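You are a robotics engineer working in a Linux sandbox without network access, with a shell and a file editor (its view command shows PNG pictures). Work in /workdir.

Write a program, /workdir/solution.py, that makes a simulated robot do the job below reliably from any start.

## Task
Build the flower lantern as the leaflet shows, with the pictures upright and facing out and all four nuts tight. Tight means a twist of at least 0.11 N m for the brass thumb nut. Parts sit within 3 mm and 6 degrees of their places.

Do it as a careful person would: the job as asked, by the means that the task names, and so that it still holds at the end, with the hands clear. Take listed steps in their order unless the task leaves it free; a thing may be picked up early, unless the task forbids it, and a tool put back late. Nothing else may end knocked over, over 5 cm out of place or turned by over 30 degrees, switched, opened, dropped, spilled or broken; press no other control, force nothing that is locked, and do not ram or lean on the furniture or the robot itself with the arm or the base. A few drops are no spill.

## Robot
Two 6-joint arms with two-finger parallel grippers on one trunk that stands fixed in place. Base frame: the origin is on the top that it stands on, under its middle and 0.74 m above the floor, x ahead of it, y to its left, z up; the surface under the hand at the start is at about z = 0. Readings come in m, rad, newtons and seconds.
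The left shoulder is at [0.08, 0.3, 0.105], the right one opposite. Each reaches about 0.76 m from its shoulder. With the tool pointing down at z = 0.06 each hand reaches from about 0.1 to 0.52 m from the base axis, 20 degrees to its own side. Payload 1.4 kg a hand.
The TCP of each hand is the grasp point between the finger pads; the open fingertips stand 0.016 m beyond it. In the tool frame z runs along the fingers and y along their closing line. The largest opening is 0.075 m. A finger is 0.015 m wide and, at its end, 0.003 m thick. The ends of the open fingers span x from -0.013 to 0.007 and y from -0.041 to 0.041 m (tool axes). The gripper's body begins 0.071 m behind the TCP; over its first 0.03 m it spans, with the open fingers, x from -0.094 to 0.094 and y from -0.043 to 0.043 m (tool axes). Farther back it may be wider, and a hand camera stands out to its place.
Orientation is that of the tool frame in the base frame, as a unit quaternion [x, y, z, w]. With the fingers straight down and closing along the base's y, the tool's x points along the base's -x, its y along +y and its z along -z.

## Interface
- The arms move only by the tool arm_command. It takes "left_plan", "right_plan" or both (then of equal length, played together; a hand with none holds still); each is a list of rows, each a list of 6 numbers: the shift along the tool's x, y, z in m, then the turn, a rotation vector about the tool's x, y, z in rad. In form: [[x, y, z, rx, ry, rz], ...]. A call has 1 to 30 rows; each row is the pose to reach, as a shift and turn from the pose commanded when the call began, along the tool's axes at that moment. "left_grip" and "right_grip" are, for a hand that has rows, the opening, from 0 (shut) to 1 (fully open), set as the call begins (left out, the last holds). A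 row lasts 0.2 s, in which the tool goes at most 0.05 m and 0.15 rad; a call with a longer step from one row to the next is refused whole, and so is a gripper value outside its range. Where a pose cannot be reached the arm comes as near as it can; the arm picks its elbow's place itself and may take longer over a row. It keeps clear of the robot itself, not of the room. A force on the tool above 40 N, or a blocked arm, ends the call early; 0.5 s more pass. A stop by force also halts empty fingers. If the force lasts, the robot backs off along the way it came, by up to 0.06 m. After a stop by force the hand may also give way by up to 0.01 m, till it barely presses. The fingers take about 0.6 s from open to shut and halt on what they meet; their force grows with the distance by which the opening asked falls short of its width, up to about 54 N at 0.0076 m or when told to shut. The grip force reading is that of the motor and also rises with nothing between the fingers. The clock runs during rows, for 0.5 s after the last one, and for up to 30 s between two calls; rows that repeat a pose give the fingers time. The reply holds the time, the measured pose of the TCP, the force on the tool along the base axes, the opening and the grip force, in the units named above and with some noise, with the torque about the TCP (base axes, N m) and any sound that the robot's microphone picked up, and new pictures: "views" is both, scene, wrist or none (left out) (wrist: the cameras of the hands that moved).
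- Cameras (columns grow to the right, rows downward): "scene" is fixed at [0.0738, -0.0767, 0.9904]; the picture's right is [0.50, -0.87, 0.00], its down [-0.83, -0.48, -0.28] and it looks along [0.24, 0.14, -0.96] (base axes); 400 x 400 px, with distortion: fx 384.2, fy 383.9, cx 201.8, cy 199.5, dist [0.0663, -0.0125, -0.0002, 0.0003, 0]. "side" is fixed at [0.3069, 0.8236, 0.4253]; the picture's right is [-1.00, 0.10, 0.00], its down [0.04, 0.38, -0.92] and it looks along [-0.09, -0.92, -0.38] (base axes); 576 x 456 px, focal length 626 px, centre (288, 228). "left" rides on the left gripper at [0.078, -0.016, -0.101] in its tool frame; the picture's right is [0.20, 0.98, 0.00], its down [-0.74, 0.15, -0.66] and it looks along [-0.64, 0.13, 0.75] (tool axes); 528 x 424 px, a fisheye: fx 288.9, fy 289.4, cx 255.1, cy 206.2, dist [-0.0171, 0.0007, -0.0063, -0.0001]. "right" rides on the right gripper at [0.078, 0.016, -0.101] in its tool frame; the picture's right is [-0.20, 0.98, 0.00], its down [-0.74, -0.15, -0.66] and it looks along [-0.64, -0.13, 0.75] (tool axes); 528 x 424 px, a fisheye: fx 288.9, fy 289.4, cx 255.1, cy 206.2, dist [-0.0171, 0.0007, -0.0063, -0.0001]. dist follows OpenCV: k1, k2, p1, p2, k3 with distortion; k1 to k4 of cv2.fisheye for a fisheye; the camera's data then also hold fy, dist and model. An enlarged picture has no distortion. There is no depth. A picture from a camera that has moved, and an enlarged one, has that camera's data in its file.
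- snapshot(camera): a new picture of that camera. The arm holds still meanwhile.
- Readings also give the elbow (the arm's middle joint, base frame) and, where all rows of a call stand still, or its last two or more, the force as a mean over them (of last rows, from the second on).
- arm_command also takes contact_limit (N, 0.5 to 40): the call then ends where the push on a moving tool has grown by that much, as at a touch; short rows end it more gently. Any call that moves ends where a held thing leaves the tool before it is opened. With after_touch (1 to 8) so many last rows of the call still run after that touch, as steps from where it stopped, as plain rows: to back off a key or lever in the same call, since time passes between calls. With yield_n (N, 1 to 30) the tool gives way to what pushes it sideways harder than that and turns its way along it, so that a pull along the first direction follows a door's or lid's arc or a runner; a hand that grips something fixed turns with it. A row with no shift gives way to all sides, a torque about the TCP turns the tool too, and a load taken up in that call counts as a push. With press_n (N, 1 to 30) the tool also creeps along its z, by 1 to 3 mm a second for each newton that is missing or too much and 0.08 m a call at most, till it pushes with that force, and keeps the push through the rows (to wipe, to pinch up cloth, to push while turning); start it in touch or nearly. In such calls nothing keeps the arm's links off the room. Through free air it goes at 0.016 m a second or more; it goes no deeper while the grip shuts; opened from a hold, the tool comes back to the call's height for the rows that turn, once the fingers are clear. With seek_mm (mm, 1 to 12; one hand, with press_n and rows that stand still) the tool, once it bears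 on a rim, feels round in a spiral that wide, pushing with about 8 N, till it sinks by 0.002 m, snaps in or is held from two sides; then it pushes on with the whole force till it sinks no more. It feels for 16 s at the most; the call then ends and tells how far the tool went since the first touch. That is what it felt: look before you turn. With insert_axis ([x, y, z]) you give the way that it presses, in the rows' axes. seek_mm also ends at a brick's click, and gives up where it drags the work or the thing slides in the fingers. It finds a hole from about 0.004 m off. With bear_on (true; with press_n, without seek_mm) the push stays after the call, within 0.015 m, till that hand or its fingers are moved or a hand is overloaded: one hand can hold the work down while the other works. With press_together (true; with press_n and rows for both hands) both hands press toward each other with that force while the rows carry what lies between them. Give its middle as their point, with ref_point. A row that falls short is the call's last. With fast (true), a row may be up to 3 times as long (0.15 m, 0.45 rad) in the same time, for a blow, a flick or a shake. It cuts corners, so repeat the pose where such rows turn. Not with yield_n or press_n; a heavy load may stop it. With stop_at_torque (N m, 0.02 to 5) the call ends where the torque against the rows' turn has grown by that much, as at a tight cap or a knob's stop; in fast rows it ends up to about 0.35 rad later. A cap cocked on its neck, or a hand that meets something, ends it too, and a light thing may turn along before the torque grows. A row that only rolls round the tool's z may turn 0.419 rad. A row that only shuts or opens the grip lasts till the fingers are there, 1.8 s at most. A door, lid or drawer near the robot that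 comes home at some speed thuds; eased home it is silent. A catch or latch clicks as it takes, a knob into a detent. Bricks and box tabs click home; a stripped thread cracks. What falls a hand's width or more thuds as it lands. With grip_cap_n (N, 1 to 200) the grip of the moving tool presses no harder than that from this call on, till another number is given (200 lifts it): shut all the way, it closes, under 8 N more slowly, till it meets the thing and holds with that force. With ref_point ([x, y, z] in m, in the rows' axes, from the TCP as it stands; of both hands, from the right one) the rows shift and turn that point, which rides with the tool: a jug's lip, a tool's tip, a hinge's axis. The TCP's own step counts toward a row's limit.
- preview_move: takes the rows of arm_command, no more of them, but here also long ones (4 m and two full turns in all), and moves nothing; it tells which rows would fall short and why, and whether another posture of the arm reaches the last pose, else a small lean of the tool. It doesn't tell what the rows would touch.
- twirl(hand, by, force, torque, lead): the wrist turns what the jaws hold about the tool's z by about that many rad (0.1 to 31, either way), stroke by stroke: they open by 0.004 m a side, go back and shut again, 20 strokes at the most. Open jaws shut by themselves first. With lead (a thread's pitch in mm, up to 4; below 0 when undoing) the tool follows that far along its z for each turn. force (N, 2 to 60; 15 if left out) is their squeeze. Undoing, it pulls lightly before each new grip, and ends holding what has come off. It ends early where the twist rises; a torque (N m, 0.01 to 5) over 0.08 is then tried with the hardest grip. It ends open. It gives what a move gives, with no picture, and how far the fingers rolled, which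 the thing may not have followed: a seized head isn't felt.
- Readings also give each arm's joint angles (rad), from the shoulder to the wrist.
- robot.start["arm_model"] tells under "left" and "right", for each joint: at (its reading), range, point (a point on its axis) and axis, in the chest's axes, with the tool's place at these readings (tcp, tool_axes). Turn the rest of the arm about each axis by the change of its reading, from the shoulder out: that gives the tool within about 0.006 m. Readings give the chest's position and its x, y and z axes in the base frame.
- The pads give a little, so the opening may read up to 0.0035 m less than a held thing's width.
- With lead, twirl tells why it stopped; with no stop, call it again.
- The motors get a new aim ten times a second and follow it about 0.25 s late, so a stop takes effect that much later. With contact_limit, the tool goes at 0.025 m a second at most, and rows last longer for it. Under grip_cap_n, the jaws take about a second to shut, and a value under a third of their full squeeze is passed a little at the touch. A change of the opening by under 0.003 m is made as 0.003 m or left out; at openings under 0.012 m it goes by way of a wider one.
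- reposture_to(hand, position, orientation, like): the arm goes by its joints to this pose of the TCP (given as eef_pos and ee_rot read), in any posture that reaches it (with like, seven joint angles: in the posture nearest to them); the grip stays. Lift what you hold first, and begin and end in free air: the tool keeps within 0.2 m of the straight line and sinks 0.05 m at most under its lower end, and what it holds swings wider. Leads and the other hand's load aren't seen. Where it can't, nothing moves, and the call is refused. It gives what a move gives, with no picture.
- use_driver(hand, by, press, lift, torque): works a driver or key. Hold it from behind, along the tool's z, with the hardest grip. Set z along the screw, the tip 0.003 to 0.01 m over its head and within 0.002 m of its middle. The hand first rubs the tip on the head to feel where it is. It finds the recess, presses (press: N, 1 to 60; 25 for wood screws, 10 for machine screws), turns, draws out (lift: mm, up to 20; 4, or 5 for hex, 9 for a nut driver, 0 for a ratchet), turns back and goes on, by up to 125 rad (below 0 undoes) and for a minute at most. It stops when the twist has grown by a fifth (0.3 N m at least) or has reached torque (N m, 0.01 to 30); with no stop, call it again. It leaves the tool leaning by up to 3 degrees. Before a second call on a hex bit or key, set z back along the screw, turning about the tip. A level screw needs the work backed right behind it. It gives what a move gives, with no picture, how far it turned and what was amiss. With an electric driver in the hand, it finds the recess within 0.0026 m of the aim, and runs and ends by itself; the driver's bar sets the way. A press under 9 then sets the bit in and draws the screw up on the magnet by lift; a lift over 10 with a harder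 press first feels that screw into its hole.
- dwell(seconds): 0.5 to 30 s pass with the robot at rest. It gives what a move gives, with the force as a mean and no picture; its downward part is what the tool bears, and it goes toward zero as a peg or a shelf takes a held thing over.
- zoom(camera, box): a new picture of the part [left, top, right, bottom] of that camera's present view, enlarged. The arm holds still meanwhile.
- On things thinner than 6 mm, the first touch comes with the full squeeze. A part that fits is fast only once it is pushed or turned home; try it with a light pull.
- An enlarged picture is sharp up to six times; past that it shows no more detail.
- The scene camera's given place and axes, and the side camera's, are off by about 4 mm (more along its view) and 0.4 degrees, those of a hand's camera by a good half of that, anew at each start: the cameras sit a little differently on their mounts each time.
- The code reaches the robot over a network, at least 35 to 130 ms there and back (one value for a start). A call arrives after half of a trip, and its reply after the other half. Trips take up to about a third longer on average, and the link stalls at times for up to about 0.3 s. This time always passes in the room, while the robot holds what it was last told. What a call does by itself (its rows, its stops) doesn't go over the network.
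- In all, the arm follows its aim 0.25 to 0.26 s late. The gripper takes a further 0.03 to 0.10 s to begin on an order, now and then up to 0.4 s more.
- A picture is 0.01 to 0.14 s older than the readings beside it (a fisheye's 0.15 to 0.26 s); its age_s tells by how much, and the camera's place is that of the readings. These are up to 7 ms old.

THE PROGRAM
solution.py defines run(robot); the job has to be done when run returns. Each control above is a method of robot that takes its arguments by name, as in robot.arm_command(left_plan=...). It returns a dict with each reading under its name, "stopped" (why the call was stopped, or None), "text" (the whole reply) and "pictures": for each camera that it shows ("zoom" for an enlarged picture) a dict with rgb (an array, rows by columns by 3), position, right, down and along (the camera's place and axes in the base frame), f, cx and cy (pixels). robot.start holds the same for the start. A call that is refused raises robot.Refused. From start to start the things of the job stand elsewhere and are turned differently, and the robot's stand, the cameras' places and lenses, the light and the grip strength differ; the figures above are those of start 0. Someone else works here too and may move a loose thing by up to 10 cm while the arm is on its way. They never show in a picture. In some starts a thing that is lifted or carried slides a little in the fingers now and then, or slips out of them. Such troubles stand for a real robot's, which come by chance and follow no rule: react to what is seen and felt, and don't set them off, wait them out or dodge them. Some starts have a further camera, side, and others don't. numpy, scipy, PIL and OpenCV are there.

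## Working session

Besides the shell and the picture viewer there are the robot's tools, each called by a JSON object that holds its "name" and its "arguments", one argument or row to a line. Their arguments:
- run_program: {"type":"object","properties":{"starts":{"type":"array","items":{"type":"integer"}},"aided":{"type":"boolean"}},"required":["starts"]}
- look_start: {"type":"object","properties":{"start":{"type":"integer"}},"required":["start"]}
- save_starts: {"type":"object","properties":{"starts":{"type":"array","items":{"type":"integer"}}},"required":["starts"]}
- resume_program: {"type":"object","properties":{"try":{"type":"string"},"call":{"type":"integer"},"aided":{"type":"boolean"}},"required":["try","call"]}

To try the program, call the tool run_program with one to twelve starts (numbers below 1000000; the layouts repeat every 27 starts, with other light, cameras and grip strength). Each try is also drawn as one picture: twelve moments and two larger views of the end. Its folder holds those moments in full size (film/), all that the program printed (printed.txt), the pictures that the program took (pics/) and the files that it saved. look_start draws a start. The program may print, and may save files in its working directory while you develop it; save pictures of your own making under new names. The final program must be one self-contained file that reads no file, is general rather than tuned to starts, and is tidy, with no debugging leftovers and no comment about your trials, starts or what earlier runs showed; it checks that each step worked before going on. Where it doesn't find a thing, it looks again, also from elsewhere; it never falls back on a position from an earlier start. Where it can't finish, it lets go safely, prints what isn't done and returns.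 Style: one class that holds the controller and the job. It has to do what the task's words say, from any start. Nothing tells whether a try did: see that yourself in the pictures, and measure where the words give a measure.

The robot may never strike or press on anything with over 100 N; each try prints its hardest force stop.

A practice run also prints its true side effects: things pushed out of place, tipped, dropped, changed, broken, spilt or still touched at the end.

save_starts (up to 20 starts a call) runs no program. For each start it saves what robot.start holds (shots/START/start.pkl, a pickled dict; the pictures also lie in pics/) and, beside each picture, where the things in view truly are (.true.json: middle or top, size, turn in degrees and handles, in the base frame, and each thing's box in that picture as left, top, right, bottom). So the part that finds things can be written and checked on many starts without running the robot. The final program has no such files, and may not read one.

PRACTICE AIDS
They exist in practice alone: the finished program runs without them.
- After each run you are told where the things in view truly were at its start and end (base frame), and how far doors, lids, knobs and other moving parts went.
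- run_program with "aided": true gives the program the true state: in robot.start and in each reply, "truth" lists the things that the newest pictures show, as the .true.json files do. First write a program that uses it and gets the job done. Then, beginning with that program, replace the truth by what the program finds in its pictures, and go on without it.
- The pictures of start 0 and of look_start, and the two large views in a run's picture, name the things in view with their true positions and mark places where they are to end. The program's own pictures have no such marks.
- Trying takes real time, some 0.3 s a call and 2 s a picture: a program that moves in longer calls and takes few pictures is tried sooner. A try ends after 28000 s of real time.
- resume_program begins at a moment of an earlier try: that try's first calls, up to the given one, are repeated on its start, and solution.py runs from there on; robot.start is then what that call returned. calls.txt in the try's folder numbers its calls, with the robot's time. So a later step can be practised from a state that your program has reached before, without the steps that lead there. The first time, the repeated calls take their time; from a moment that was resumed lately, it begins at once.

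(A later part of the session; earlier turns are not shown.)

```bash
cd /workdir/dev; wc -l p[0-9]_*.py; cat p0_head.py
```

```text
   440 p0_head.py
   274 p1_arm.py
   247 p2_see.py
   134 p3_look.py
   222 p4_plan.py
   389 p5_job.py
   178 p6_find.py
   121 p7_top.py
  2005 total
"""Builds the flower lantern: candle, posts, panels, top frame, nuts, roof.

The arms' readings are degrees off, so each hand camera is located on the grid of the cutting mat, and an
error model of each arm is learnt from that as the job goes on. Parts are located by fitting their edges in
enlarged pictures. All poses are 4 x 4 matrices in the base frame; a part's origin is the middle of its foot.
"""
import collections
import contextlib
import functools
import itertools
import time
from types import SimpleNamespace as Record

import cv2
import numpy as np
from scipy import ndimage
from scipy.sparse.csgraph import dijkstra
from scipy.spatial import ConvexHull, KDTree
from scipy.spatial.transform import Rotation

MM, DEG = 1e-3, np.pi / 180
X, Y, Z = np.eye(3)
HANDS = {"left": 1.0, "right": -1.0}

# The arm: shoulder, link lengths, joint ranges, and the gripper's offset from its roll axis.
FOOT, SHOULDER = np.array([0.06, 0.3, 0.105]), 0.02
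UPPER, FORE, BEND = 0.264, np.hypot(0.245, 0.06), np.arctan2(0.06, 0.245)
WRIST, TOOL = 0.074, np.array([0.044, 0.0, 0.1662])
Q_MIN = np.array([-2.583, -1.5359, 0.48, -1.5359, 0.0349, -2.0595])
Q_MAX = np.array([3.019, 2.0595, 3.0543, 1.5359, 3.1067, 2.0595])
OVERTRAVEL = 2 * DEG
LEVERS = np.array([0.45, 0.45, 0.35, 0.25, 0.2, 0.13])
FULL_OPENING, FINGER_END, ROOM = 0.075, 0.016, 0.012
STEEP = 35  # degrees of lean beyond which the hand's camera hardly sees what is under the fingers
STICTION, BACKLASH = np.array([4.0, 3.5, 4.0, 5.0, 4.0, 4.0]) * 1e-3, 0.05 * DEG
STIFFNESS, DRAG_TORQUES = np.array([80.0, 80.0, 75.0, 12.0, 7.0, 5.0]), np.array([3.5, 3.0, 3.0, 1.8, 1.3, 0.7])

# The left hand's camera and motors in its tool frame, and how far they stay from the axes of the arm's first links.
HAND_BALLS = (((0.087, -0.018, -0.112, 1), 0.072), ((-0.025, 0, -0.12, 1), 0.137))

# An arm's error model, with the expected size of each term: the pose of its foot, each joint's offset, gain,
# backlash and passing play, the sag of the three pitch joints, and the pose of its camera on the mount.
FOOT_ERROR, OFFSET, GAIN, LASH, PLAY, SAG, MOUNT = [slice(a, b) for a, b in itertools.pairwise((0, 6, 12, 18, 24, 30, 33, 39))]
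ERROR_SIZES = np.repeat([9 * MM, 0.8 * DEG, 1.8 * DEG, 0.007, 0.08 * DEG, 0.06 * DEG, 0.02, 2.5 * MM, 0.3 * DEG],
                        [3, 3, 6, 6, 6, 6, 3, 3, 3])
PARKED = np.array([-1.2, -0.15, 1.35, 1.45, np.pi / 2, 0.0])
Q_USUAL = np.array([0.0, 0.1, 1.5, 1.2, 1.57, 0.0])

# The mat, and the lines of its grid that are printed half a millimetre off the pitch.
MAT_HALF, MAT_TOP, PITCH = np.array([0.14, 0.31]), 0.009, 0.02
LEAFLET_GAP, LEAFLET_LEAN, CLUTTER = 0.015, 30 * DEG, 0.08
ODD_LINES = ([-1, 6], [-14, -13, -1, 1, 3, 8, 13, 14])

# The kit.
BASE, PLATE, POCKET, POCKET_FLOOR, RECESS, RECESS_FLOOR = 0.13, 0.0219, 0.0192, 0.016, 0.0201, 0.0165
SPAN, ROD, THREAD, ROD_TOP = 0.09, 0.00235, 0.118, 0.135
POST, POST_H, GROOVE, CORE, BORE = 0.018, 0.102, 0.0044, 0.01, 0.003
PANEL, PANEL_T, PANEL_H, STAND_H = 0.079, 0.003, 0.095, 0.014
SLOT_PLAY, RACKS = 3 * DEG, {f"panel leaning by {lean} degrees in its stand": lean * DEG for lean in (-3, 3, -4.5, 4.5, -6, 6)}
FRAME, FRAME_T, WINDOW, HOLE = 0.1201, 0.0079, 0.056, 0.00315
NUT, NUT_H, NUT_FLAT, NUT_CH, NUT_BORE, COLLAR, COLLAR_H = 0.0091, 0.014, 0.00795, 0.013, 0.0028, 0.0055, 0.004
NUT_MIDDLE, NUT_START, THREAD_PITCH = 0.0084, 0.005, 0.0008
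CANDLE, CANDLE_H, FLAME = 0.0191, 0.0412, np.outer(np.linspace(0.045, 0.055, 6), Z)
ROOF, LIP, LIP_H, EAVES, DOME, KNOB, KNOB_FOOT, ROOF_H = 0.066, 0.054, 0.007, 0.0098, 0.031, 0.009, 0.0287, 0.0407


def turn(vector):
    return cv2.Rodrigues(np.array(vector, float))[0]


def pose(position=(0, 0, 0), rotation=None):
    matrix = np.eye(4)
    matrix[:3, 3] = position
    if rotation is not None:
        matrix[:3, :3] = turn(rotation) if np.ndim(rotation) == 1 else rotation
    return matrix


def spin(axis, angles):
    """Turns about the x, y or z axis (0, 1, 2), one for each angle."""
    i, j = (axis + 1) % 3, (axis + 2) % 3
    matrix = np.tile(np.eye(4), (*np.shape(angles), 1, 1))
    matrix[..., i, i] = matrix[..., j, j] = np.cos(angles)
    matrix[..., j, i], matrix[..., i, j] = np.sin(angles), -np.sin(angles)
    return matrix


def leaning(position, heading, lean):
    """The tool with its fingers down, leaning toward a heading; its camera is then behind it."""
    return pose(position) @ spin(2, heading) @ spin(1, np.pi - lean)


def inverse(a):
    return np.linalg.inv(a)


def place(a, points):
    return np.asarray(points, float) @ a[:3, :3].T + a[:3, 3]


def nudge(a, step):
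    """Shifts a pose and turns it about its own origin, both along the base axes."""
    return pose(a[:3, 3] + step[:3], turn(step[3:]) @ a[:3, :3])


def gap(a, b):
    """The step that nudges pose a onto pose b."""
    return np.r_[b[:3, 3] - a[:3, 3], Rotation.from_matrix(b[:3, :3] @ a[:3, :3].T).as_rotvec()]


def line(a, b, shift=0.01, angle=0.1):
    """The poses on the straight way from a to b, a left out, at most a shift and an angle apart."""
    step = gap(a, b)
    count = int(max(np.linalg.norm(step[:3]) / shift, np.linalg.norm(step[3:]) / angle)) + 1
    return np.array([nudge(a, step * (i + 1) / count) for i in range(count)])


def unit(v):
    return v / (np.linalg.norm(v, axis=-1, keepdims=True) + 1e-12)


def wrap(angle, period=2 * np.pi):
    return (angle + period / 2) % period - period / 2


def yaw_of(a):
    return np.arctan2(a[1, 0] - a[0, 1], a[0, 0] + a[1, 1])


def tilt_of(a):
    return np.arccos(np.clip(a[2, 2], -1, 1))


def level(a):
    return pose(a[:3, 3], Z * yaw_of(a))


def spread(shift, angle, axes=None):
    """The covariance of a pose from standard deviations along and about the given axes."""
    axes = np.kron(np.eye(2), np.eye(3) if axes is None else axes[:3, :3])
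    return axes @ np.diag(np.r_[np.ones(3) * shift, np.ones(3) * angle] ** 2) @ axes.T


def flat(shift, angle):
    """The covariance of the pose of something that stands level at a known height."""
    return spread([shift, shift, 0.15 * MM], [0.06 * DEG, 0.06 * DEG, angle])


def carried(cov, arm):
    """The covariance of a pose that rides, at the end of a lever arm, on a pose with the given covariance."""
    lever = np.eye(6)
    lever[:3, 3:] = np.cross(arm, np.eye(3))
    return lever @ cov @ lever.T


def square(side, at=(0, 0), other=None):
    return np.array([[1, 1], [-1, 1], [-1, -1], [1, -1]]) * [side / 2, (other or side) / 2] + at


def circle(radius, at=(0, 0), count=24):
    angles = np.arange(count) * 2 * np.pi / count
    return np.c_[np.cos(angles), np.sin(angles)] * radius + at


def prism(polygon, z0, z1):
    return np.array([[*corner, z] for corner in polygon for z in (z0, z1)])


def solid(corners):
    """The planes of the convex hull of some corners."""
    return np.unique(ConvexHull(corners).equations.round(6), axis=0)


def dots(corners, spacing=0.005):
    """Points all over the convex hull of some corners."""
    points = []
    for a, b, c in corners[ConvexHull(corners).simplices]:
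        a, b, c = min((a, b, c), (b, c, a), (c, a, b), key=lambda t: np.linalg.norm(t[1] - t[2]))
        u, v = [np.linspace(0, 1, int(np.linalg.norm(d) / spacing * 2) + 2) for d in (b - a, c - b)]
        points.append((a + u[:, None, None] * (b - a + v[:, None] * (c - b))).reshape(-1, 3))
    points = np.concatenate(points)
    points = points[np.argsort(-np.linalg.norm(points - corners.mean(0), axis=1))]
    return points[np.unique(np.round(points / spacing), axis=0, return_index=True)[1]]


def body(bodies, **more):
    """A rigid body made of convex solids, each given by its corners."""
    return Record(corners=np.concatenate(bodies), solids=[solid(corners) for corners in bodies],
                  dots=np.concatenate([dots(corners) for corners in bodies]), **more)


def edge(a, b, face_a, face_b, rounding=0.0, spacing=0.004):
    """Samples of an edge between two faces: point, tangent, both normals and the rounding radius."""
    a, b = np.array(a, float), np.array(b, float)
    count = int(np.linalg.norm(b - a) / spacing + 0.37) + 1
    return [np.r_[a + (b - a) * (i + 0.5) / count, unit(b - a), face_a, face_b, rounding] for i in range(count)]


def rim(polygon, z, face=Z, wall=True, rounding=0.0, spacing=0.004):
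    """The edges between a level face and a wall; where one of them is left out, they show with the other."""
    rows = []
    for a, b in zip(polygon, np.roll(polygon, -1, axis=0)):
        side = unit(np.cross([*(b - a), 0], Z))
        rows += edge([*a, z], [*b, z], side if face is None else face, side if wall else face, rounding, spacing)
    return rows


def block(polygon, z0, z1, rounding=0.0, spacing=0.004):
    """All edges of an upright prism."""
    rows = rim(polygon, z1, Z, True, rounding, spacing) + rim(polygon, z0, -Z, True, rounding, spacing)
    for a, b, c in zip(np.roll(polygon, 1, axis=0), polygon, np.roll(polygon, -1, axis=0)):
        sides = unit(np.cross([[*(b - a), 0], [*(c - b), 0]], Z))
        rows += edge([*b, z0], [*b, z1], *sides, rounding, spacing)
    return rows


def barrel(radius, z0, z1, at=(0, 0), spacing=0.004):
    """The two outlines of an upright cylinder: its axis, rounded by its radius."""
    return [row for side in (1, -1) for row in edge([*at, z0], [*at, z1], 0 * Z, side * Z, radius, spacing)]


def kit_shapes():
    """For each kind of part: its edge samples and the convex solids that it fills."""
    rods = square(SPAN)
    base = block(square(BASE), 0, PLATE, 0.4 * MM, 0.008) + rim(circle(RECESS), PLATE, wall=False, spacing=1)
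    for at in rods:
        base += rim(square(POCKET, at), PLATE, wall=False, spacing=0.006)
        base += barrel(ROD, THREAD + MM, ROD_TOP - 2 * MM, at, 0.002) + barrel(ROD, PLATE + 0.01, THREAD, at, 0.012)
        base += rim(circle(ROD - MM, at, 8), ROD_TOP, wall=False)

    post = rim(circle(BORE, count=12), POST_H, wall=False)
    far, near, core = POST / 2, GROOVE / 2, CORE / 2
    for quarter in range(4):
        r = turn(Z * quarter * np.pi / 2)
        u, v = r[:, 0], r[:, 1]
        post += edge(far * (u + v), far * (u + v) + POST_H * Z, u, v, 0.5 * MM, 0.006)
        for side in (v, -v):
            lip, corner = far * u + near * side, far * (u + side)
            post += edge(lip, lip + POST_H * Z, u, u, 0.0, 0.01)
            post += edge(lip, corner, u, -Z, 0.5 * MM, 0.002)
            post += edge(lip + POST_H * Z, corner + POST_H * Z, u, Z, 0.5 * MM, 0.002)
            post += edge(lip + POST_H * Z, core * u + near * side + POST_H * Z, Z, Z, 0.0, 0.003)
        post += edge(core * u - near * v + POST_H * Z, core * u + near * v + POST_H * Z, Z, Z, 0.0, 0.003)

    frame = block(square(FRAME), 0, FRAME_T, 0.4 * MM, 0.006) + rim(square(WINDOW), FRAME_T, wall=False, spacing=0.006)
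    for at in rods:
        frame += rim(circle(HOLE, at, 12), FRAME_T, wall=False)
    arm, width = (FRAME + WINDOW) / 4, (FRAME - WINDOW) / 2
    bars = [square(width, (s * arm, 0), FRAME) for s in (1, -1)] + [square(FRAME, (0, s * arm), width) for s in (1, -1)]

    nut = rim(circle(NUT_FLAT), NUT_H, wall=False) + rim(circle(NUT_BORE, count=16), NUT_H, wall=False)
    nut += rim(circle(NUT - 0.1 * MM), NUT_CH, None) + rim(circle(NUT), COLLAR_H, -Z)
    nut += barrel(NUT + 0.1 * MM, COLLAR_H, NUT_CH, spacing=0.0015)
    nut += rim(circle(NUT_BORE, count=16), 0, -Z, wall=False) + rim(circle(COLLAR), 0, -Z) + rim(circle(COLLAR), 3 * MM, None)
    nut += barrel(COLLAR, 0, 3 * MM, spacing=0.001)

    candle = rim(circle(CANDLE, count=32), CANDLE_H, rounding=1.5 * MM) + rim(circle(CANDLE, count=32), 0, -Z, rounding=MM)
    candle += barrel(CANDLE, 0.003, CANDLE_H - 0.003, spacing=0.003)

    roof = rim(square(ROOF), EAVES, rounding=0.4 * MM) + rim(square(ROOF), LIP_H, -Z, rounding=0.4 * MM)
    roof += rim(circle(KNOB), ROOF_H, rounding=1.8 * MM) + barrel(KNOB, KNOB_FOOT + MM, ROOF_H - 2 * MM, spacing=0.0015)
    roof += rim(circle(KNOB), KNOB_FOOT, -Z, rounding=0.3 * MM) + rim(circle(DOME, count=32), EAVES, wall=False, spacing=1)

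    sheet = square(PANEL, other=PANEL_T)
    panel = block(sheet, 0, PANEL_H, 0.2 * MM)
    for end, (z, face) in itertools.product((1, -1), ((0, -Z), (PANEL_H, Z))):
        panel += edge([end * PANEL / 2, -MM, z], [end * PANEL / 2, MM, z], end * X, face, 0.2 * MM, 0.14 * MM)
    parts = dict(
        base=(base, [prism(square(BASE), 0, PLATE)] + [prism(circle(ROD, at, 6), PLATE, ROD_TOP) for at in rods]),
        post=(post, [prism(square(POST), 0, POST_H)]),
        panel=(panel, [prism(sheet, 0, PANEL_H)]),
        frame=(frame, [prism(bar, 0, FRAME_T) for bar in bars]),
        nut=(nut, [prism(circle(NUT, count=12), COLLAR_H, NUT_H), prism(circle(COLLAR, count=8), 0, COLLAR_H)]),
        candle=(candle, [prism(circle(CANDLE, count=10), 0, CANDLE_H), prism(square(0.008), CANDLE_H, 0.061)]),
        roof=(roof, [np.r_[prism(square(ROOF), LIP_H, EAVES), prism(square(LIP), 0, MM), prism(square(0.02), 0.02, 0.023)],
                     prism(circle(KNOB, count=8), 0.023, ROOF_H)]))
    stand = square(0.09, other=0.022)
    parts["stand"] = (block(stand, 0, STAND_H), [prism(stand, 0, STAND_H)])
    for name, lean in RACKS.items():
        rows, play = np.array([row for row in panel if row[2] > STAND_H + MM]), np.sign(lean) * SLOT_PLAY
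        tilt = spin(0, play) @ pose(Z * STAND_H, X * (lean - play)) @ pose(-Z * STAND_H)
        rows[:, :12] = np.c_[place(tilt, rows[:, :3]), rows[:, 3:12] @ np.kron(np.eye(3), tilt[:3, :3].T)]
        parts[name] = (parts["stand"][0] + list(rows), parts["stand"][1] + [place(tilt, prism(sheet, 0, PANEL_H))])
    parts["peg"] = (barrel(0.002, 0, 0.01), [prism(circle(0.003, count=4), 0, 0.012)])
    rails = [square(0.008, (s * SPAN / 2, 0), 0.14) for s in (1, -1)]
    parts["rails"] = (rim(rails[0], 0.009) + rim(rails[1], 0.009), [prism(rail, 0, 0.0085) for rail in rails])
    return {kind: body(bodies, edges=np.array(rows)) for kind, (rows, bodies) in parts.items()}


@functools.lru_cache(maxsize=None)
def gripper_shape(side, opening_mm):
    """The hand in its tool frame: the fingers' ends, their roots, rail, motors, camera and strut."""
    def slab(x0, x1, y0, y1, z):
        return [[x, y, z] for x in (x0, x1) for y in (y0, y1)]

    half, eye = opening_mm / 2, -18 * side
    ends = [slab(-5.5, 7, s * half, s * (half + 2.5), 16) + slab(-33, 7, s * half, s * (half + 6.5), -12) for s in (1, -1)]
    roots = [end[4:] + slab(-96, 8, s * (half + 1), s * (half + 24), -50) + slab(-96, 8, s * half, s * (half + 25), -69)
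             for s, end in zip((1, -1), ends)]
    rest = [slab(-97, 8, -38, 38, -58) + slab(-97, 8, -43, 43, -72) + slab(-97, 8, -43, 43, -86),
            np.r_[prism(circle(31, (-44, 0), 8), -140, -86), slab(-93, -70, -25, 25, -108)],
            prism(circle(88, (-44, 0), 8), -230, -136),
            slab(70, 104, eye - 15, eye + 15, -112) + slab(86, 90, eye - 15, eye + 15, -129) + slab(84, 94, eye - 15, eye + 15, -95),
            slab(-14, -13, -6, 6, -117) + slab(-14, -13, -6, 6, -127) + slab(75, 76, eye - 5, eye + 5, -108) + slab(75, 76, eye - 5, eye + 5, -118)]
    bodies = [np.array(corners) * MM for corners in ends + roots + rest]
    return Record(corners=np.concatenate(bodies), solids=[solid(corners) for corners in bodies])


SHAPES = kit_shapes()
MAT_SPOTS = np.array([[x, y, 0] for x in np.arange(-0.13, 0.135, 0.02) for y in np.arange(-0.29, 0.295, 0.02)])
TABLE_SPOTS = np.array([[x, y, 0] for x in np.arange(-0.35, 0.155, 0.02) for y in np.arange(-0.47, 0.475, 0.02)])
MAT_EDGES = np.array(rim(square(2 * MAT_HALF[0], other=2 * MAT_HALF[1]), 0, None, spacing=0.008))
SIDE_SPOTS = np.array([[x, side * y, z] for x in np.arange(-0.35, 0.155, 0.02) for y in np.arange(0.375, 0.66, 0.02)
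                       for side in (1, -1) for z in (0.02, 0.05, CLUTTER)])
POLE = dots(np.r_[prism(circle(0.05, (-0.005, 0), 8), 0, 0.05), prism(circle(0.03, (-0.08, 0), 8), 0.35, 0.4)], 0.015)
PARKED_ARM = dots(np.r_[prism(circle(0.06, (0.065, 0.31), 8), 0, 0.1), prism(circle(0.06, (0.055, 0.28), 8), 0.32, 0.43)], 0.02)


# The parts that can be stood up again: the height of their middle, and how far from it along their axis they are
# taken, how high the fingertips stay, and by how much they are then turned; a squat part falls the last degrees.
TIPPING = dict(candle=Record(middle=CANDLE_H / 2, along=0.0, tips=0.01, angle=79 * DEG),
               post=Record(middle=POST_H / 2, along=0.025, tips=0.002, angle=90 * DEG),
               nut=Record(middle=NUT_MIDDLE, along=0.0, tips=0.002, angle=79 * DEG))


def resting(kind, tilt):
    """A part's pose when it is tilted about its y axis and rests on the level z = 0, its middle over the origin."""
    at = spin(1, tilt) @ pose(-Z * TIPPING[kind].middle)
    return pose(-Z * place(at, SHAPES[kind].corners)[:, 2].min()) @ at


def grasp(spot, heading, lean, lowest):
    """The tool's pose that pinches over a spot, with the lowest corner of its fingertips at a given height."""
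    tool = leaning([*spot, 0], heading, lean) @ pose([0.001, 0, -0.011])
    return pose(Z * (lowest - place(tool, [[0.007, 0, FINGER_END], [-0.0055, 0, FINGER_END]])[:, 2].min())) @ tool


def centred(in_hand, planned):
    """A thing's pose in the tool frame once the fingers have centred it and squared it up."""
    pivot = pose(Z * 0.005)
    return pivot @ nudge(np.eye(4), gap(np.eye(4), inverse(pivot) @ in_hand @ planned @ pivot) * [1, 0, 1, 0, 1, 0]) @ inverse(planned @ pivot)


def handling(width, force, symmetry, rise, gates, play, spots, headings, leans, best_lean, tips, rest=0.0, room=ROOM, aside=0.0, spare=0.0):
    """How a kind of part is held and put in place.

    symmetry: how many turns leave it looking the same; rise: how far the fingers must rise to be clear of it;
    gates: the heights over its seat at which it enters something; play: how far off it may be there;
    rest: how high over its seat it comes to rest by itself; room: how much wider the fingers open to take it;
    aside, spare: how far beside and above its way in it waits, clear of what it would hit if it had slid in the fingers.
    """
    options = list(itertools.product(spots, headings, leans, tips))
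    return Record(width=width, force=force, turns=spin(2, np.arange(symmetry) * 2 * np.pi / symmetry),
                  rise=rise, gates=gates, play=play, drop=gates[0] + 0.012, rest=rest, gape=width + room, aside=aside, spare=spare,
                  grasps=np.array([grasp(spot, heading * DEG, lean * DEG, tip) for spot, heading, lean, tip in options]),
                  costs=np.array([abs(lean - best_lean) / 20 + (lean > STEEP) + 0.3 * (spots.index(spot) > 0) + 0.3 * tips.index(tip)
                                  for spot, _, lean, tip in options]))


COUNTS = dict(base=1, candle=1, post=4, panel=4, frame=1, nut=4, roof=1)
MIDDLE, BAR = [(0, 0)], (FRAME + WINDOW) / 4
HANDLING = dict(
    candle=handling(2 * CANDLE, 20, 24, 0.05, [PLATE - RECESS_FLOOR], MM, MIDDLE, [0], range(-20, 50, 5), 15, [0.022, 0.03]),
    post=handling(POST, 30, 4, 0.052, [ROD_TOP - POCKET_FLOOR, PLATE - POCKET_FLOOR], MM, MIDDLE, [0], range(5, 60, 5), 15, [0.06, 0.072], spare=0.014),
    panel=handling(PANEL_T, 40, 1, 0.04, [POCKET_FLOOR + POST_H - PLATE], 0.6 * MM,
                   MIDDLE + [(0.012, 0), (-0.012, 0)], [0, 180], range(-45, 60, 5), 15, [0.072, 0.06], room=0.027, aside=0.0125, spare=0.014),
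    frame=handling((FRAME - WINDOW) / 2, 50, 4, 0.03, [ROD_TOP - POCKET_FLOOR - POST_H], MM,
                   [(0, BAR)], [0, 180], range(0, 45, 5), 5, [-0.004, 0.001]),
    nut=handling(2 * NUT, 25, 24, 0.03, [ROD_TOP - POCKET_FLOOR - POST_H - FRAME_T], 0.6 * MM,
                  MIDDLE, [0], range(-20, 50, 5), 10, [0.003], NUT_START),
    roof=handling(2 * KNOB, 40, 4, 0.03, [LIP_H], MM, MIDDLE, range(0, 90, 15), range(-20, 45, 5), 10, [0.027]))


def sign(layers, period, rest=np.eye(4), least=0.15):
    """What gives a thing away in one of its resting poses: its materials at some heights, and the turn that repeats it."""
    return Record(layers=layers, period=period, rest=rest, least=least)


# Colours as logarithms of their ratios to the mat's green: red over green, green over blue, and weighted brightness.
TINTS = dict(mat=(0, 0, 0), table=(0.38, -0.19, 0.07), slate=(0.39, -0.2, -0.07), cream=(0.43, 0.0, 0.07),
             beech=(0.58, 0.19, -0.01), walnut=(0.71, 0.07, -0.02), brass=(0.55, 0.6, -0.03),
             red=(1.15, -0.3, 0), blue=(0.45, -0.6, 0))
SIGNS = dict(
    base=[sign({0.02: "walnut"}, 90, least=0.03)],
    post=[sign(dict.fromkeys((0.025, 0.055, 0.085), "beech"), 1), sign({0.01: "beech"}, 180, resting("post", np.pi / 2), 0.25)],
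    panel=[sign(dict.fromkeys((0.03, 0.06, 0.09), "cream"), 180)],
    frame=[sign({0.013: "walnut"}, 90, pose(Z * 0.009)), sign({0.005: "walnut"}, 90)],
    candle=[sign({0.012: "cream", 0.032: "cream"}, 1)],
    roof=[sign({0.008: "slate", 0.036: "brass"}, 90)],
    nut=[sign({0.008: "brass"}, 1)])
RAILS = sign({0.005: "beech"}, 180, least=0.002)

# The shares of a thing's edges that have to be met for it to be still there, to be located, and to be beyond doubt.
GLIMPSED, SEEN, SURE = 0.33, 0.45, 0.6

# An arm is known after so many views of the grid.
ANCHORS = 7

# The lantern is moved for a part that would cost more to fit, and for nuts that are far from both arms' feet.
AWKWARD, EASY_REACH = dict(panel=2.9, nut=4.3), 0.32

# So many steps may be spent on getting one more part in place.
ATTEMPTS = 12

# A nut is tight from 0.11 N m. The twist felt at the wrist also holds the friction of wrist and thread.
# Where the fingers slip before it is surely enough, it has to be firm twice over.
TWIST_SEATED, TWIST_FIRM, TWIST_ENOUGH = 0.075, 0.15, 0.235
PRESSES = (9, 9, 11, 7, 13, 9)
STROKE_STEPS = np.array([0.075, 0.075, 0.1, 0.14, 0.14, 0.39])


class Trouble(Exception):
    """A step that did not work out, and the thing, if any, that has to be searched for."""

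    def __init__(self, what, lost=None):
        super().__init__(what)
        self.lost = lost


class LanternBuilder:
    """The controller of both arms, and the job."""

    def __init__(self, robot):
        self.robot, self.rng = robot, np.random.default_rng(0)
        self.failures = (Trouble, robot.Refused, ValueError)  # a fit or a search may have nothing to go on
        self.things = [Record(kind=kind, shape=SHAPES[kind], pose=np.eye(4), state="lost", seat=None, tight=False)
                       for kind, count in COUNTS.items() for _ in range(count)]
        self.mat, self.base = None, self.things[0]
        self.views, self.unseen, self.ceiling = [], None, np.zeros((0, 3))
        self.working, self.stopped, self.steered = None, False, False
        self.arms = {}
        for name, side in HANDS.items():
            lens = self.make_view(name, robot.start["pictures"][name])
            self.arms[name] = Record(name=name, side=side, lens=lens, q=None, lash=np.zeros(6), bias=np.zeros(6),
                                     error=np.zeros(len(ERROR_SIZES)), cov=np.diag(ERROR_SIZES ** 2),
                                     goal=PARKED, shunned=[], anchors=0, looks=0, green=None, held=None, in_hand=None, in_eye=None, width=FULL_OPENING)
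        self.take_readings(robot.start)
        for arm in self.arms.values():
            arm.command, arm.mount = arm.read, inverse(arm.read) @ arm.lens.read
```

```bash
cd /workdir/dev; cat p5_job.py
```

```text
    # ------------------------------------------------------------------ keeping track of things

    def fit_near(self, arm, thing, views, at, doubt):
        """Fits a thing within some doubt of a pose, and the doubt of the camera's place."""
        return self.fit(thing, views, at, doubt + carried(self.eye_cov(arm), (at - self.eye(arm))[:3, 3]))

    def refit(self, arm, part, views, at, doubt):
        """Locates a part of the lantern anew, within some doubt of a pose. Returns whether it was seen there."""
        fit = self.fit_near(arm, part, views, at, doubt)
        if fit.share >= SEEN:
            part.pose, part.on_base = fit.pose, inverse(self.base.pose) @ fit.pose
        return fit.share >= SEEN

    @staticmethod
    def likeliest(fits):
        """Of fits that allow for more and more, the first that is good; a later one has to be clearly better."""
        best = next(fits)
        while best.share < SURE and (fit := next(fits, None)):
            if fit.share > max(best.share + 0.15, SEEN) and fit.count > 30:
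                best = fit
        return best

    def refit_lantern(self, arm, views, shift):
        """Locates the lantern anew by its base and, once that is on, its frame. Returns the share of edges that were met."""
        share = 0.0
        for part in self.placed("frame") + [self.base]:
            on_base = inverse(self.base.pose) @ part.pose
            standing = pose([*self.base.pose[:2, 3], MAT_TOP], Z * yaw_of(self.base.pose)) @ on_base
            fit = self.likeliest(self.fit_near(arm, part, views, standing, flat(doubt, doubt / 0.06))
                                 for doubt in ([0.4 * MM] if share >= SEEN else [shift, shift + 0.004, shift + 0.01]))
            if fit.share >= SEEN:
                self.put(self.base, fit.pose @ inverse(on_base))
            share = max(share, fit.share)
        return share

    def view_lantern(self, arm, *subjects, shift=0.001):
        """Looks at the lantern and at some points, and locates it. Returns the pictures."""
        views = self.look(arm, *subjects or [place(self.base.pose, prism(square(BASE), 0, ROD_TOP))])
        if self.refit_lantern(arm, views, shift) < GLIMPSED:
            raise Trouble("the lantern is not where it was", self.base)
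        return views

    def holds(self, arm):
        return arm.held is not None and arm.opening > HANDLING[arm.held.kind].width * 0.8 - MM

    def check_hold(self, arm):
        if not self.holds(arm):
            raise Trouble(f"the {arm.held.kind} is not in the fingers")

    def held_pose(self, arm):
        return self.tool(arm) @ arm.in_hand

    def fit_held(self, arm, views, shifts, angles, sunk=0.0):
        """Fits the held thing, with doubts in millimetres and degrees in the plane of the pads and out of it."""
        tool = self.tool(arm)
        at = pose(sunk * unit(tool[:3, 1] * tool[2, 1] - Z)) @ self.eye(arm) @ arm.in_eye
        doubt = spread(np.take(shifts, [0, 1, 0]) * MM, np.take(angles, [1, 0, 1]) * DEG, tool)
        return self.fit(arm.held, views, at, carried(doubt, at[:3, 3] - place(tool, Z * 0.005)))

    def refit_held(self, arm, views):
        """Measures how the held thing lies in the fingers, where it may have slid."""
        self.check_hold(arm)
        stayed = self.fit_held(arm, views, (0.3, 0.08), (0.3, 0.05))
        depth = place(self.held_pose(arm), arm.held.shape.corners)[:, 2].max() - place(self.tool(arm), Z * FINGER_END)[2]
        slides = np.arange(-0.004, depth, 0.004) if stayed.share < 0.8 else [0.0]
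        slid = max((self.fit_held(arm, views, (2.5, 0.08), (3, 0.05), sunk) for sunk in slides), key=lambda fit: fit.share)
        turned = (self.fit_held(arm, views, (3, 0.08), (angle, 0.05)) for angle in (6, 10))
        best = self.likeliest(itertools.chain([slid if slid.share > stayed.share + 0.06 and slid.count > 30 else stayed], turned))
        if best.share < GLIMPSED and best.count > 30:
            raise Trouble(f"the {arm.held.kind} is not seen in the fingers")
        arm.in_hand = inverse(self.tool(arm)) @ best.pose
        if best is not stayed:
            arm.in_eye = inverse(self.eye(arm)) @ best.pose

    # ------------------------------------------------------------------ taking and letting go

    def park(self, arm):
        """Takes a hand out of the way of the other one and of the scene camera."""
        if abs(arm.q - PARKED).max() > 0.1:
            self.travel(arm, self.tool(arm, PARKED))

    def call_up(self, arm):
        """Makes an arm the one that works."""
        self.park(next(other for other in self.arms.values() if other is not arm))
        self.working = arm
        if arm.anchors < ANCHORS:
            self.calibrate(arm)

    def take(self, plan):
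        """Comes down on a thing, located once more from close by, and grips it."""
        arm, thing, how = plan.arm, plan.thing, HANDLING[plan.thing.kind]
        self.call_up(arm)
        in_stand, before = thing.kind == "panel" and thing.state == "loose", thing.pose
        top = self.above(arm, plan.start @ plan.grasp, how.rise)
        lookouts = [pose(-back * in_stand * before[:3, 1]) @ top for back in (0.04, 0.03, 0.02, 0.01, 0.0)]
        self.travel(arm, self.reachable(arm, lookouts), how.gape)
        if thing.state == "placed":
            self.view_lantern(arm)
        elif not self.relocate(thing, self.look(arm, place(before, thing.shape.corners)), self.guesses(thing.kind, before),
                               carried(self.eye_cov(arm), (before - self.eye(arm))[:3, 3])):
            raise Trouble(f"the {thing.kind} is not where it was", thing)
        start = min(thing.pose @ how.turns @ inverse(before) @ plan.start, key=lambda at: np.linalg.norm(gap(at, plan.start)[3:]))
        if np.linalg.norm(gap(start, plan.start)[3:]) > 12 * DEG:
            raise Trouble(f"the {thing.kind} lies otherwise than it seemed")
        target = start @ plan.grasp
        if not (self.settle(arm, self.above(arm, target, how.rise), np.array([2, 2, 4]) * MM)
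                and self.glide(arm, target, stride=0.01, hold=0)):
            raise Trouble(f"the {arm.name} hand does not get to the {thing.kind}")
        self.settle(arm, target, np.array([0.8, 0.8, 1.2]) * MM, tries=5)
        if np.linalg.norm((self.tool(arm) - target)[:3, 3]) > 0.005:
            raise Trouble(f"the {arm.name} hand is held up on its way down to the {thing.kind}")
        arm.held, arm.in_hand = thing, inverse(plan.grasp)
        thing.home, thing.tries, thing.shape = start, 0, SHAPES[thing.kind]
        if in_stand:
            self.holder("stand", start)
        self.grip(arm, 0, how.force, rows=4)
        self.check_hold(arm)
        views = self.look(arm, place(start, thing.shape.corners))
        arm.in_eye = inverse(self.eye(arm)) @ self.tool(arm) @ centred(inverse(self.tool(arm)) @ start, plan.grasp)
        fit = self.fit_held(arm, views, (0.4, 0.8), (0.25, 0.6))
        if fit.share >= SEEN:
            arm.in_eye = inverse(self.eye(arm)) @ fit.pose
        arm.in_hand = inverse(self.tool(arm)) @ self.eye(arm) @ arm.in_eye

    def withdraw(self, arm, height):
        """Raises the fingertips straight up."""
        tops = [self.above(arm, self.tool(arm), height, lean) for lean in (2, 3, 1, 4, 0, 6, -2)]
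        self.glide(arm, self.reachable(arm, tops))

    def lift(self, arm):
        """Lifts what a hand has taken clear of where it stood."""
        arm.held.state = "held"
        self.withdraw(arm, 0.025)
        self.check_hold(arm)

    def release(self, arm, rise=True):
        """Opens the fingers and rises from what they held."""
        how, arm.held = HANDLING[arm.held.kind], None
        self.grip(arm, how.width + ROOM)
        if rise:
            self.withdraw(arm, how.rise)

    def guesses(self, kind, at):
        """The shapes and poses that a loose thing may have if it seems to be at some pose, each with its doubt."""
        if kind == "panel":
            return [(SHAPES[rack], at, flat(0.005, 4 * DEG)) for rack in RACKS]
        if kind == "base":
            poses = [(at, flat(0.006, 5 * DEG))]
        elif kind == "frame":
            poses = [(at, spread([0.004, 0.004, 0.003], np.array([2.5, 2.5, 4]) * DEG))]
        elif kind == "roof":
            poses = [(at, flat(0.004, 4 * DEG))] + [(at @ spin(2, yaw * DEG), spread([0.004, 0.004, 0.002], np.array([6, 6, 10]) * DEG))
                                                    for yaw in (0, 30, -30)]
        elif kind == "post" and tilt_of(at) < 30 * DEG:
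            poses = [(at @ spin(2, yaw * DEG), flat(0.003, 10 * DEG)) for yaw in (0, 30, -30)]
        elif kind == "post":
            doubts = flat(0.005, 6 * DEG), spread([0.005, 0.005, 0.004], 6 * DEG)
            poses = [(at, carried(doubt, -at[:3, 2] * POST_H / 2)) for doubt in doubts]
        else:
            middle = place(at, Z * TIPPING[kind].middle)
            floor = pose([*middle[:2], self.floor(middle)])
            poses = [(floor @ resting(kind, tilt), flat(0.004, 0.1 * DEG)) for tilt in ((0, np.pi) if kind == "nut" else (0,))]
            poses += [(floor @ spin(2, yaw * DEG) @ resting(kind, np.pi / 2), flat(0.004, 15 * DEG)) for yaw in range(0, 360, 45)]
        return [(SHAPES[kind], at, doubt) for at, doubt in poses]

    def flame_met(self, views, at):
        """How well pictures bear out the orange of the flame of a candle at some pose, from -1 to 1."""
        flame, wax = place(at, FLAME), [(at, SHAPES["candle"].solids[0], 0.0)]
        return sum(np.mean((2 * self.paint(view, view.rgb[..., 0] > 2 * view.rgb[..., 2], flame) - 1)
                           * ~self.hidden(view.pose[:3, 3], flame, wax)) / len(views) for view in views)

    def relocate(self, thing, views, guesses, blur=0.0):
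        """Takes the best fit from some guesses for a thing's pose. Returns whether it was seen."""
        fits = [(self.fit(thing, views, at, doubt + blur), thing.shape) for thing.shape, at, doubt in guesses]
        best, thing.shape = max(fits, key=lambda entry: entry[0].share + (
            0.2 * self.flame_met(views, entry[0].pose) if thing.kind == "candle" else 0))
        self.put(thing, best.pose)
        return best.share >= SEEN and best.count > 30

    def set_down(self, arm, end):
        """Carries the held thing over a pose, lowers it there and lets go."""
        thing = arm.held
        self.travel(arm, pose(Z * 0.03) @ end @ inverse(arm.in_hand))
        self.refit_held(arm, self.look(arm, place(self.held_pose(arm), thing.shape.corners)))
        for attempt in range(5 if thing.kind in ("post", "panel") else 0):
            shifted = end @ pose(Y * (0, 1, -1, 2, -2)[attempt] * 0.7 * MM)
            if self.enter(arm, np.array([pose(Z * (STAND_H + 0.003)), pose(Z * 0.005)]) @ shifted, [0 * Z], (0.5, 0.4, 1.5)) < 0.003:
                break
        self.lower(arm, end, 0, stride=0.008)
        self.settle(arm, end @ inverse(arm.in_hand), np.array([3, 3, 1]) * MM, tries=3)
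        thing.pose, thing.state, thing.seat = self.held_pose(arm), "loose", None
        self.release(arm)

    def set_aside(self, plan):
        """Takes a loose thing and sets it down as planned, where it falls onto its nearest side or end."""
        thing = plan.thing
        self.take(plan)
        self.lift(plan.arm)
        self.set_down(plan.arm, plan.end)
        if thing.kind in TIPPING:
            middle = place(thing.pose, Z * TIPPING[thing.kind].middle)
            floor = pose([*middle[:2], self.floor(middle)], Z * np.arctan2(-thing.pose[0, 1], thing.pose[1, 1]))
            thing.pose = floor @ resting(thing.kind, np.round(tilt_of(thing.pose) / (np.pi / 2)) * np.pi / 2)

    def steer(self, plan):
        """Slides the lantern over the mat, holding it by one of its parts."""
        arm, handle = plan.arm, plan.thing
        self.take(plan)
        self.drag(arm, pose(Z * 0.0015) @ plan.bases @ handle.on_base @ inverse(arm.in_hand))
        self.put(self.base, level(self.held_pose(arm) @ inverse(handle.on_base)))
        self.release(arm)
        self.view_lantern(arm, shift=0.003)

    # ------------------------------------------------------------------ fitting parts into the lantern

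    def sight(self, arm, seat):
        """Measures the held part and its seat in the same pictures. Returns the seat's pose."""
        part = arm.held
        corners = place(self.held_pose(arm), part.shape.corners)
        views = self.view_lantern(arm, np.r_[corners, corners - Z * 0.025])
        self.refit_held(arm, views)
        goal = self.base.pose @ seat
        if part.kind == "panel":
            posts = sorted(self.placed("post"), key=lambda post: np.linalg.norm(post.pose[:3, 3] - goal[:3, 3]))[:2]
            ends = []
            for post in posts:
                self.refit(arm, post, views, self.base.pose @ post.seat, flat(0.4 * MM, DEG))
                inward = max((X, Y, -X, -Y), key=lambda axis: (post.pose[:3, :3] @ axis) @ (goal - post.pose)[:3, 3])
                ends.append(place(post.pose, inward * (CORE + POST) / 4 + Z * POST_H))
            along = (ends[1] - ends[0]) * np.sign((ends[1] - ends[0]) @ goal[:3, 0])
            goal = pose([*np.mean(ends, 0)[:2], goal[2, 3]], Z * np.arctan2(along[1], along[0]))
        return goal

    def lower(self, arm, goal, height, **options):
        """Moves the held part to a height over a goal."""
        self.glide(arm, pose(Z * height) @ goal @ inverse(arm.in_hand), **options)

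    def enter(self, arm, way, points, within):
        """Lines some points of the held part up at the first pose of a way, and follows it. Returns how far they lag."""
        way, points = way @ inverse(arm.in_hand), place(arm.in_hand, points)
        if not self.settle(arm, way[0], np.array(within) * MM, points, way[0] @ arm.in_hand):
            return np.inf
        self.glide(arm, *way[1:], stride=0.003, lead=0.8)
        return (place(self.tool(arm), points) - place(way[-1], points))[:, 2].max()

    def pass_gate(self, arm, goal, gate):
        """Lowers the held part into a mouth that lies at some height over its goal. Returns whether it went in."""
        kind, how = arm.held.kind, HANDLING[arm.held.kind]
        if kind != "panel":
            points = prism(square(SPAN), 0, 0)[::2] if kind == "frame" else [0 * Z]
            way, within = np.array([pose(Z * (gate + 0.0025)), pose(Z * (gate - 0.0055))]) @ goal, 0.5 * how.play / MM
            return self.enter(arm, way, points, (within, within, 1.5)) < 0.003 + 0.1 * how.rest
        side = np.sign(arm.in_hand[0, 0])
        corner = X * side * PANEL / 2

        def tilted(*stops):
            return np.array([goal @ pose(corner + X * side * out * MM + Z * (gate - depth * MM), Y * side * tilt * DEG)
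                             @ pose(-corner) for tilt, out, depth in stops])

        return (self.enter(arm, tilted((6, -1.5, -2.5), (6, -1.5, 5.5)), [corner], (1, 0.25, 1.5)) < 0.003 and
                self.enter(arm, tilted((6, -0.5, 5.5), (6, 2, 6), (2, 2, 7), (0, 1, 8)), [-corner], (2, 0.3, 1.5)) < 0.003)

    def sink(self, arm, goal, *heights):
        """Lets the held part down by stages to some heights over its goal. Returns whether it followed."""
        for height in heights:
            self.lower(arm, goal, height, stride=0.008)
            if self.stopped or (self.held_pose(arm) - goal)[2, 3] > max(height, 0) + 0.004:
                return False
        return True

    def insert(self, arm, seat):
        """Carries the held part over its seat and down into it, looking before each mouth and at the end."""
        part, how, misses, pushes = arm.held, HANDLING[arm.held.kind], 0, 0

        def over(goal, height, aside=0.0):
            return pose(Z * height) @ goal @ inverse(arm.in_hand) @ pose(Y * arm.side * aside)

        heights = how.drop + np.linspace(how.spare, -0.004, 6)
        self.travel(arm, self.reachable(arm, [over(self.base.pose @ seat, height, how.aside) for height in heights]))
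        for _ in range(16):
            goal = self.sight(arm, seat)
            off = place(self.held_pose(arm), part.shape.corners) - place(goal, part.shape.corners)
            height, astray = off[:, 2].max(), np.linalg.norm(off[:, :2].mean(0))
            hidden_and_down = part.kind == "panel" and pushes > 1 and height < 0.022  # it may have slid unseen
            if (height < how.rest + 0.002 or hidden_and_down) and astray < 0.003:
                return
            gates = [gate for gate in how.gates if gate < height + 0.0025]
            if astray > 0.005:
                clear = how.gates[0] + 0.007
                self.glide(arm, pose(Z * max(clear - off[:, 2].min(), 0)) @ self.tool(arm),
                           over(goal, clear + MM, how.aside), over(goal, clear), stride=0.005)
            elif not gates:
                pushes += 1
                self.lower(arm, goal, how.rest - 0.004)
            else:
                dither = unit((goal - self.eye(arm))[:3, 3] * [1, 1, 0]) * how.play * (0, 0, 1, -1, 2, -2)[misses % 6]
                if not (self.pass_gate(arm, pose(dither) @ goal, gates[0]) and (gates[0] < 0.01 or self.sink(
                        arm, goal, *[gates[0] - 0.018] * (gates[0] > 0.03), gates[1] + 0.005 if gates[1:] else -0.001))):
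                    misses, up = misses + 1, gates[0] + 0.008 - (self.held_pose(arm) - goal)[2, 3]
                    self.glide(arm, pose(Z * max(up, 0.004)) @ self.tool(arm), stride=0.005)
        raise Trouble(f"the {part.kind} does not go into its place")

    def install(self, plan):
        """Takes a part unless it is held, puts it in its seat, lets go and checks that it is there."""
        arm, part, how = plan.arm, plan.thing, HANDLING[plan.thing.kind]
        seat = inverse(self.base.pose) @ plan.end
        if not arm.held:
            self.take(plan)
            self.lift(arm)
        self.call_up(arm)
        part.seat, part.tries = seat, part.tries + 1
        self.insert(arm, seat)
        part.state, part.on_base = "placed", pose(Z * how.rest) @ seat
        self.put(self.base, self.base.pose)
        self.release(arm, rise=part.kind != "nut")
        views = self.view_lantern(arm, place(part.pose, part.shape.corners))
        if not self.refit(arm, part, views, part.pose, spread(0.7 * MM, DEG)):
            raise Trouble(f"the {part.kind} is not seen in its place", part)

    # ------------------------------------------------------------------ the nuts

    def swing(self, arm, tools, width):
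        """Sets the fingers and then swings the tool briskly through some poses. Returns the twist left in the wrist."""
        q = self.aim(arm, tools)
        q += arm.bias + STICTION * np.tanh(np.diff(np.r_[[arm.q], q], axis=0) / 0.01)
        corners = np.r_[[self.joints(arm, arm.command)], q]
        self.follow(arm, corners, stride=0.14, hold=0, width=width, fast=True, grip_cap_n=200)
        return abs(self.joints(arm, arm.command) - arm.q)[5] * STIFFNESS[5]

    def tighten(self, arm, tool, press):
        """Turns a seated nut with the hardest grip, pressing the lantern onto the mat. Returns the greatest twist."""
        self.grip(arm, 0, rows=3)
        inward = unit((self.base.pose - tool)[:3, 3] * [1, 1, 0])
        start, axis, twists = self.tool(arm), pose(place(tool, [-0.001, 0, 0.011])), [0.0]
        for angle in np.arange(0, 50, 5) * DEG:
            q = self.aim(arm, axis @ spin(2, -angle) @ inverse(axis) @ start)
            slope = np.array([gap(self.forward(arm, q), self.forward(arm, q + step)) for step in 1e-5 * np.eye(6)]) / 1e-5
            if not self.follow(arm, [q + slope[:, :3] @ (press * (0.1 * inward - Z)) / STIFFNESS], hold=0):
                break
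            twists.append(-arm.side * (q - arm.q)[5] * STIFFNESS[5])
            if twists[-1] > TWIST_ENOUGH or (max(twists) > TWIST_FIRM and twists[-1] < max(twists) - 0.01):
                break
        self.twists = twists
        self.follow(arm, [arm.q])
        self.grip(arm, 2 * NUT + ROOM)
        return max(twists)

    def run_down(self, arm, stroke, height):
        """Turns a nut with a light grip for up to three strokes. Returns how high it should be then, and whether it went freely."""
        rows, pitch = stroke.tools, THREAD_PITCH * stroke.angle / (2 * np.pi)
        for _ in range(np.clip(round(max(height, 0.5 * MM) / pitch), 1, 3)):
            rows = pose(-Z * min(pitch, height)) @ rows
            twist = self.swing(arm, rows[1:], 2 * NUT - 0.0037)
            if self.stopped or arm.opening < arm.width + 0.7 * MM or twist > TWIST_SEATED and height < pitch + 1.5 * MM:
                self.grip(arm, 2 * NUT + ROOM)
                return height, False
            self.swing(arm, rows[-2::-1], 2 * NUT + ROOM)
            height = max(height - pitch, 0.0)
        return height, True

    def screw(self, arm, nut):
        """Runs a nut down its rod, stroke by stroke, and tightens it once it resists or sinks no further."""
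        before, free, slips, twists = np.inf, True, 0, []
        for _ in range(30):
            views = self.view_lantern(arm, place(nut.pose, nut.shape.corners), shift=0.002)
            rod = self.base.pose @ nut.seat
            guess = pose(Z * np.clip((nut.pose - rod)[2, 3], 0, NUT_START)) @ rod
            if not self.refit(arm, nut, views, guess, spread([0.4 * MM, 0.4 * MM, MM], 0.1 * DEG)):
                raise Trouble("a nut is not seen on its rod", nut)
            height = max((nut.pose - rod)[2, 3], 0.0)
            stroke = self.plan_stroke(arm, np.r_[nut.pose[:2, 3], rod[2, 3] + height])
            if not stroke or len(twists) == len(PRESSES) or slips > 3:
                break
            rows = stroke.tools
            self.glide(arm, *rows[:np.argmin([np.linalg.norm(gap(self.tool(arm), row)) for row in rows]) + 1][::-1], width=2 * NUT + ROOM)
            if height < 1.5 * MM and (not free or height > before - 0.15 * MM):
                self.settle(arm, rows[1], np.array([0.7, 0.7, 1.5]) * MM, tries=4)
                twists.append(self.tighten(arm, rows[1], PRESSES[len(twists)]))
                nut.tight = twists[-1] > TWIST_ENOUGH or np.sum(np.array(twists) > TWIST_FIRM) > 1
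                if nut.tight:
                    return self.withdraw(arm, 0.03)
                before, free = np.inf, twists[-1] < TWIST_SEATED
            else:
                before, (height, free) = height, self.run_down(arm, stroke, height)
                slips += not free and height > 3 * MM
                nut.on_base = pose(Z * height) @ nut.seat
                self.put(self.base, self.base.pose)
        raise Trouble("a nut does not become tight")
```

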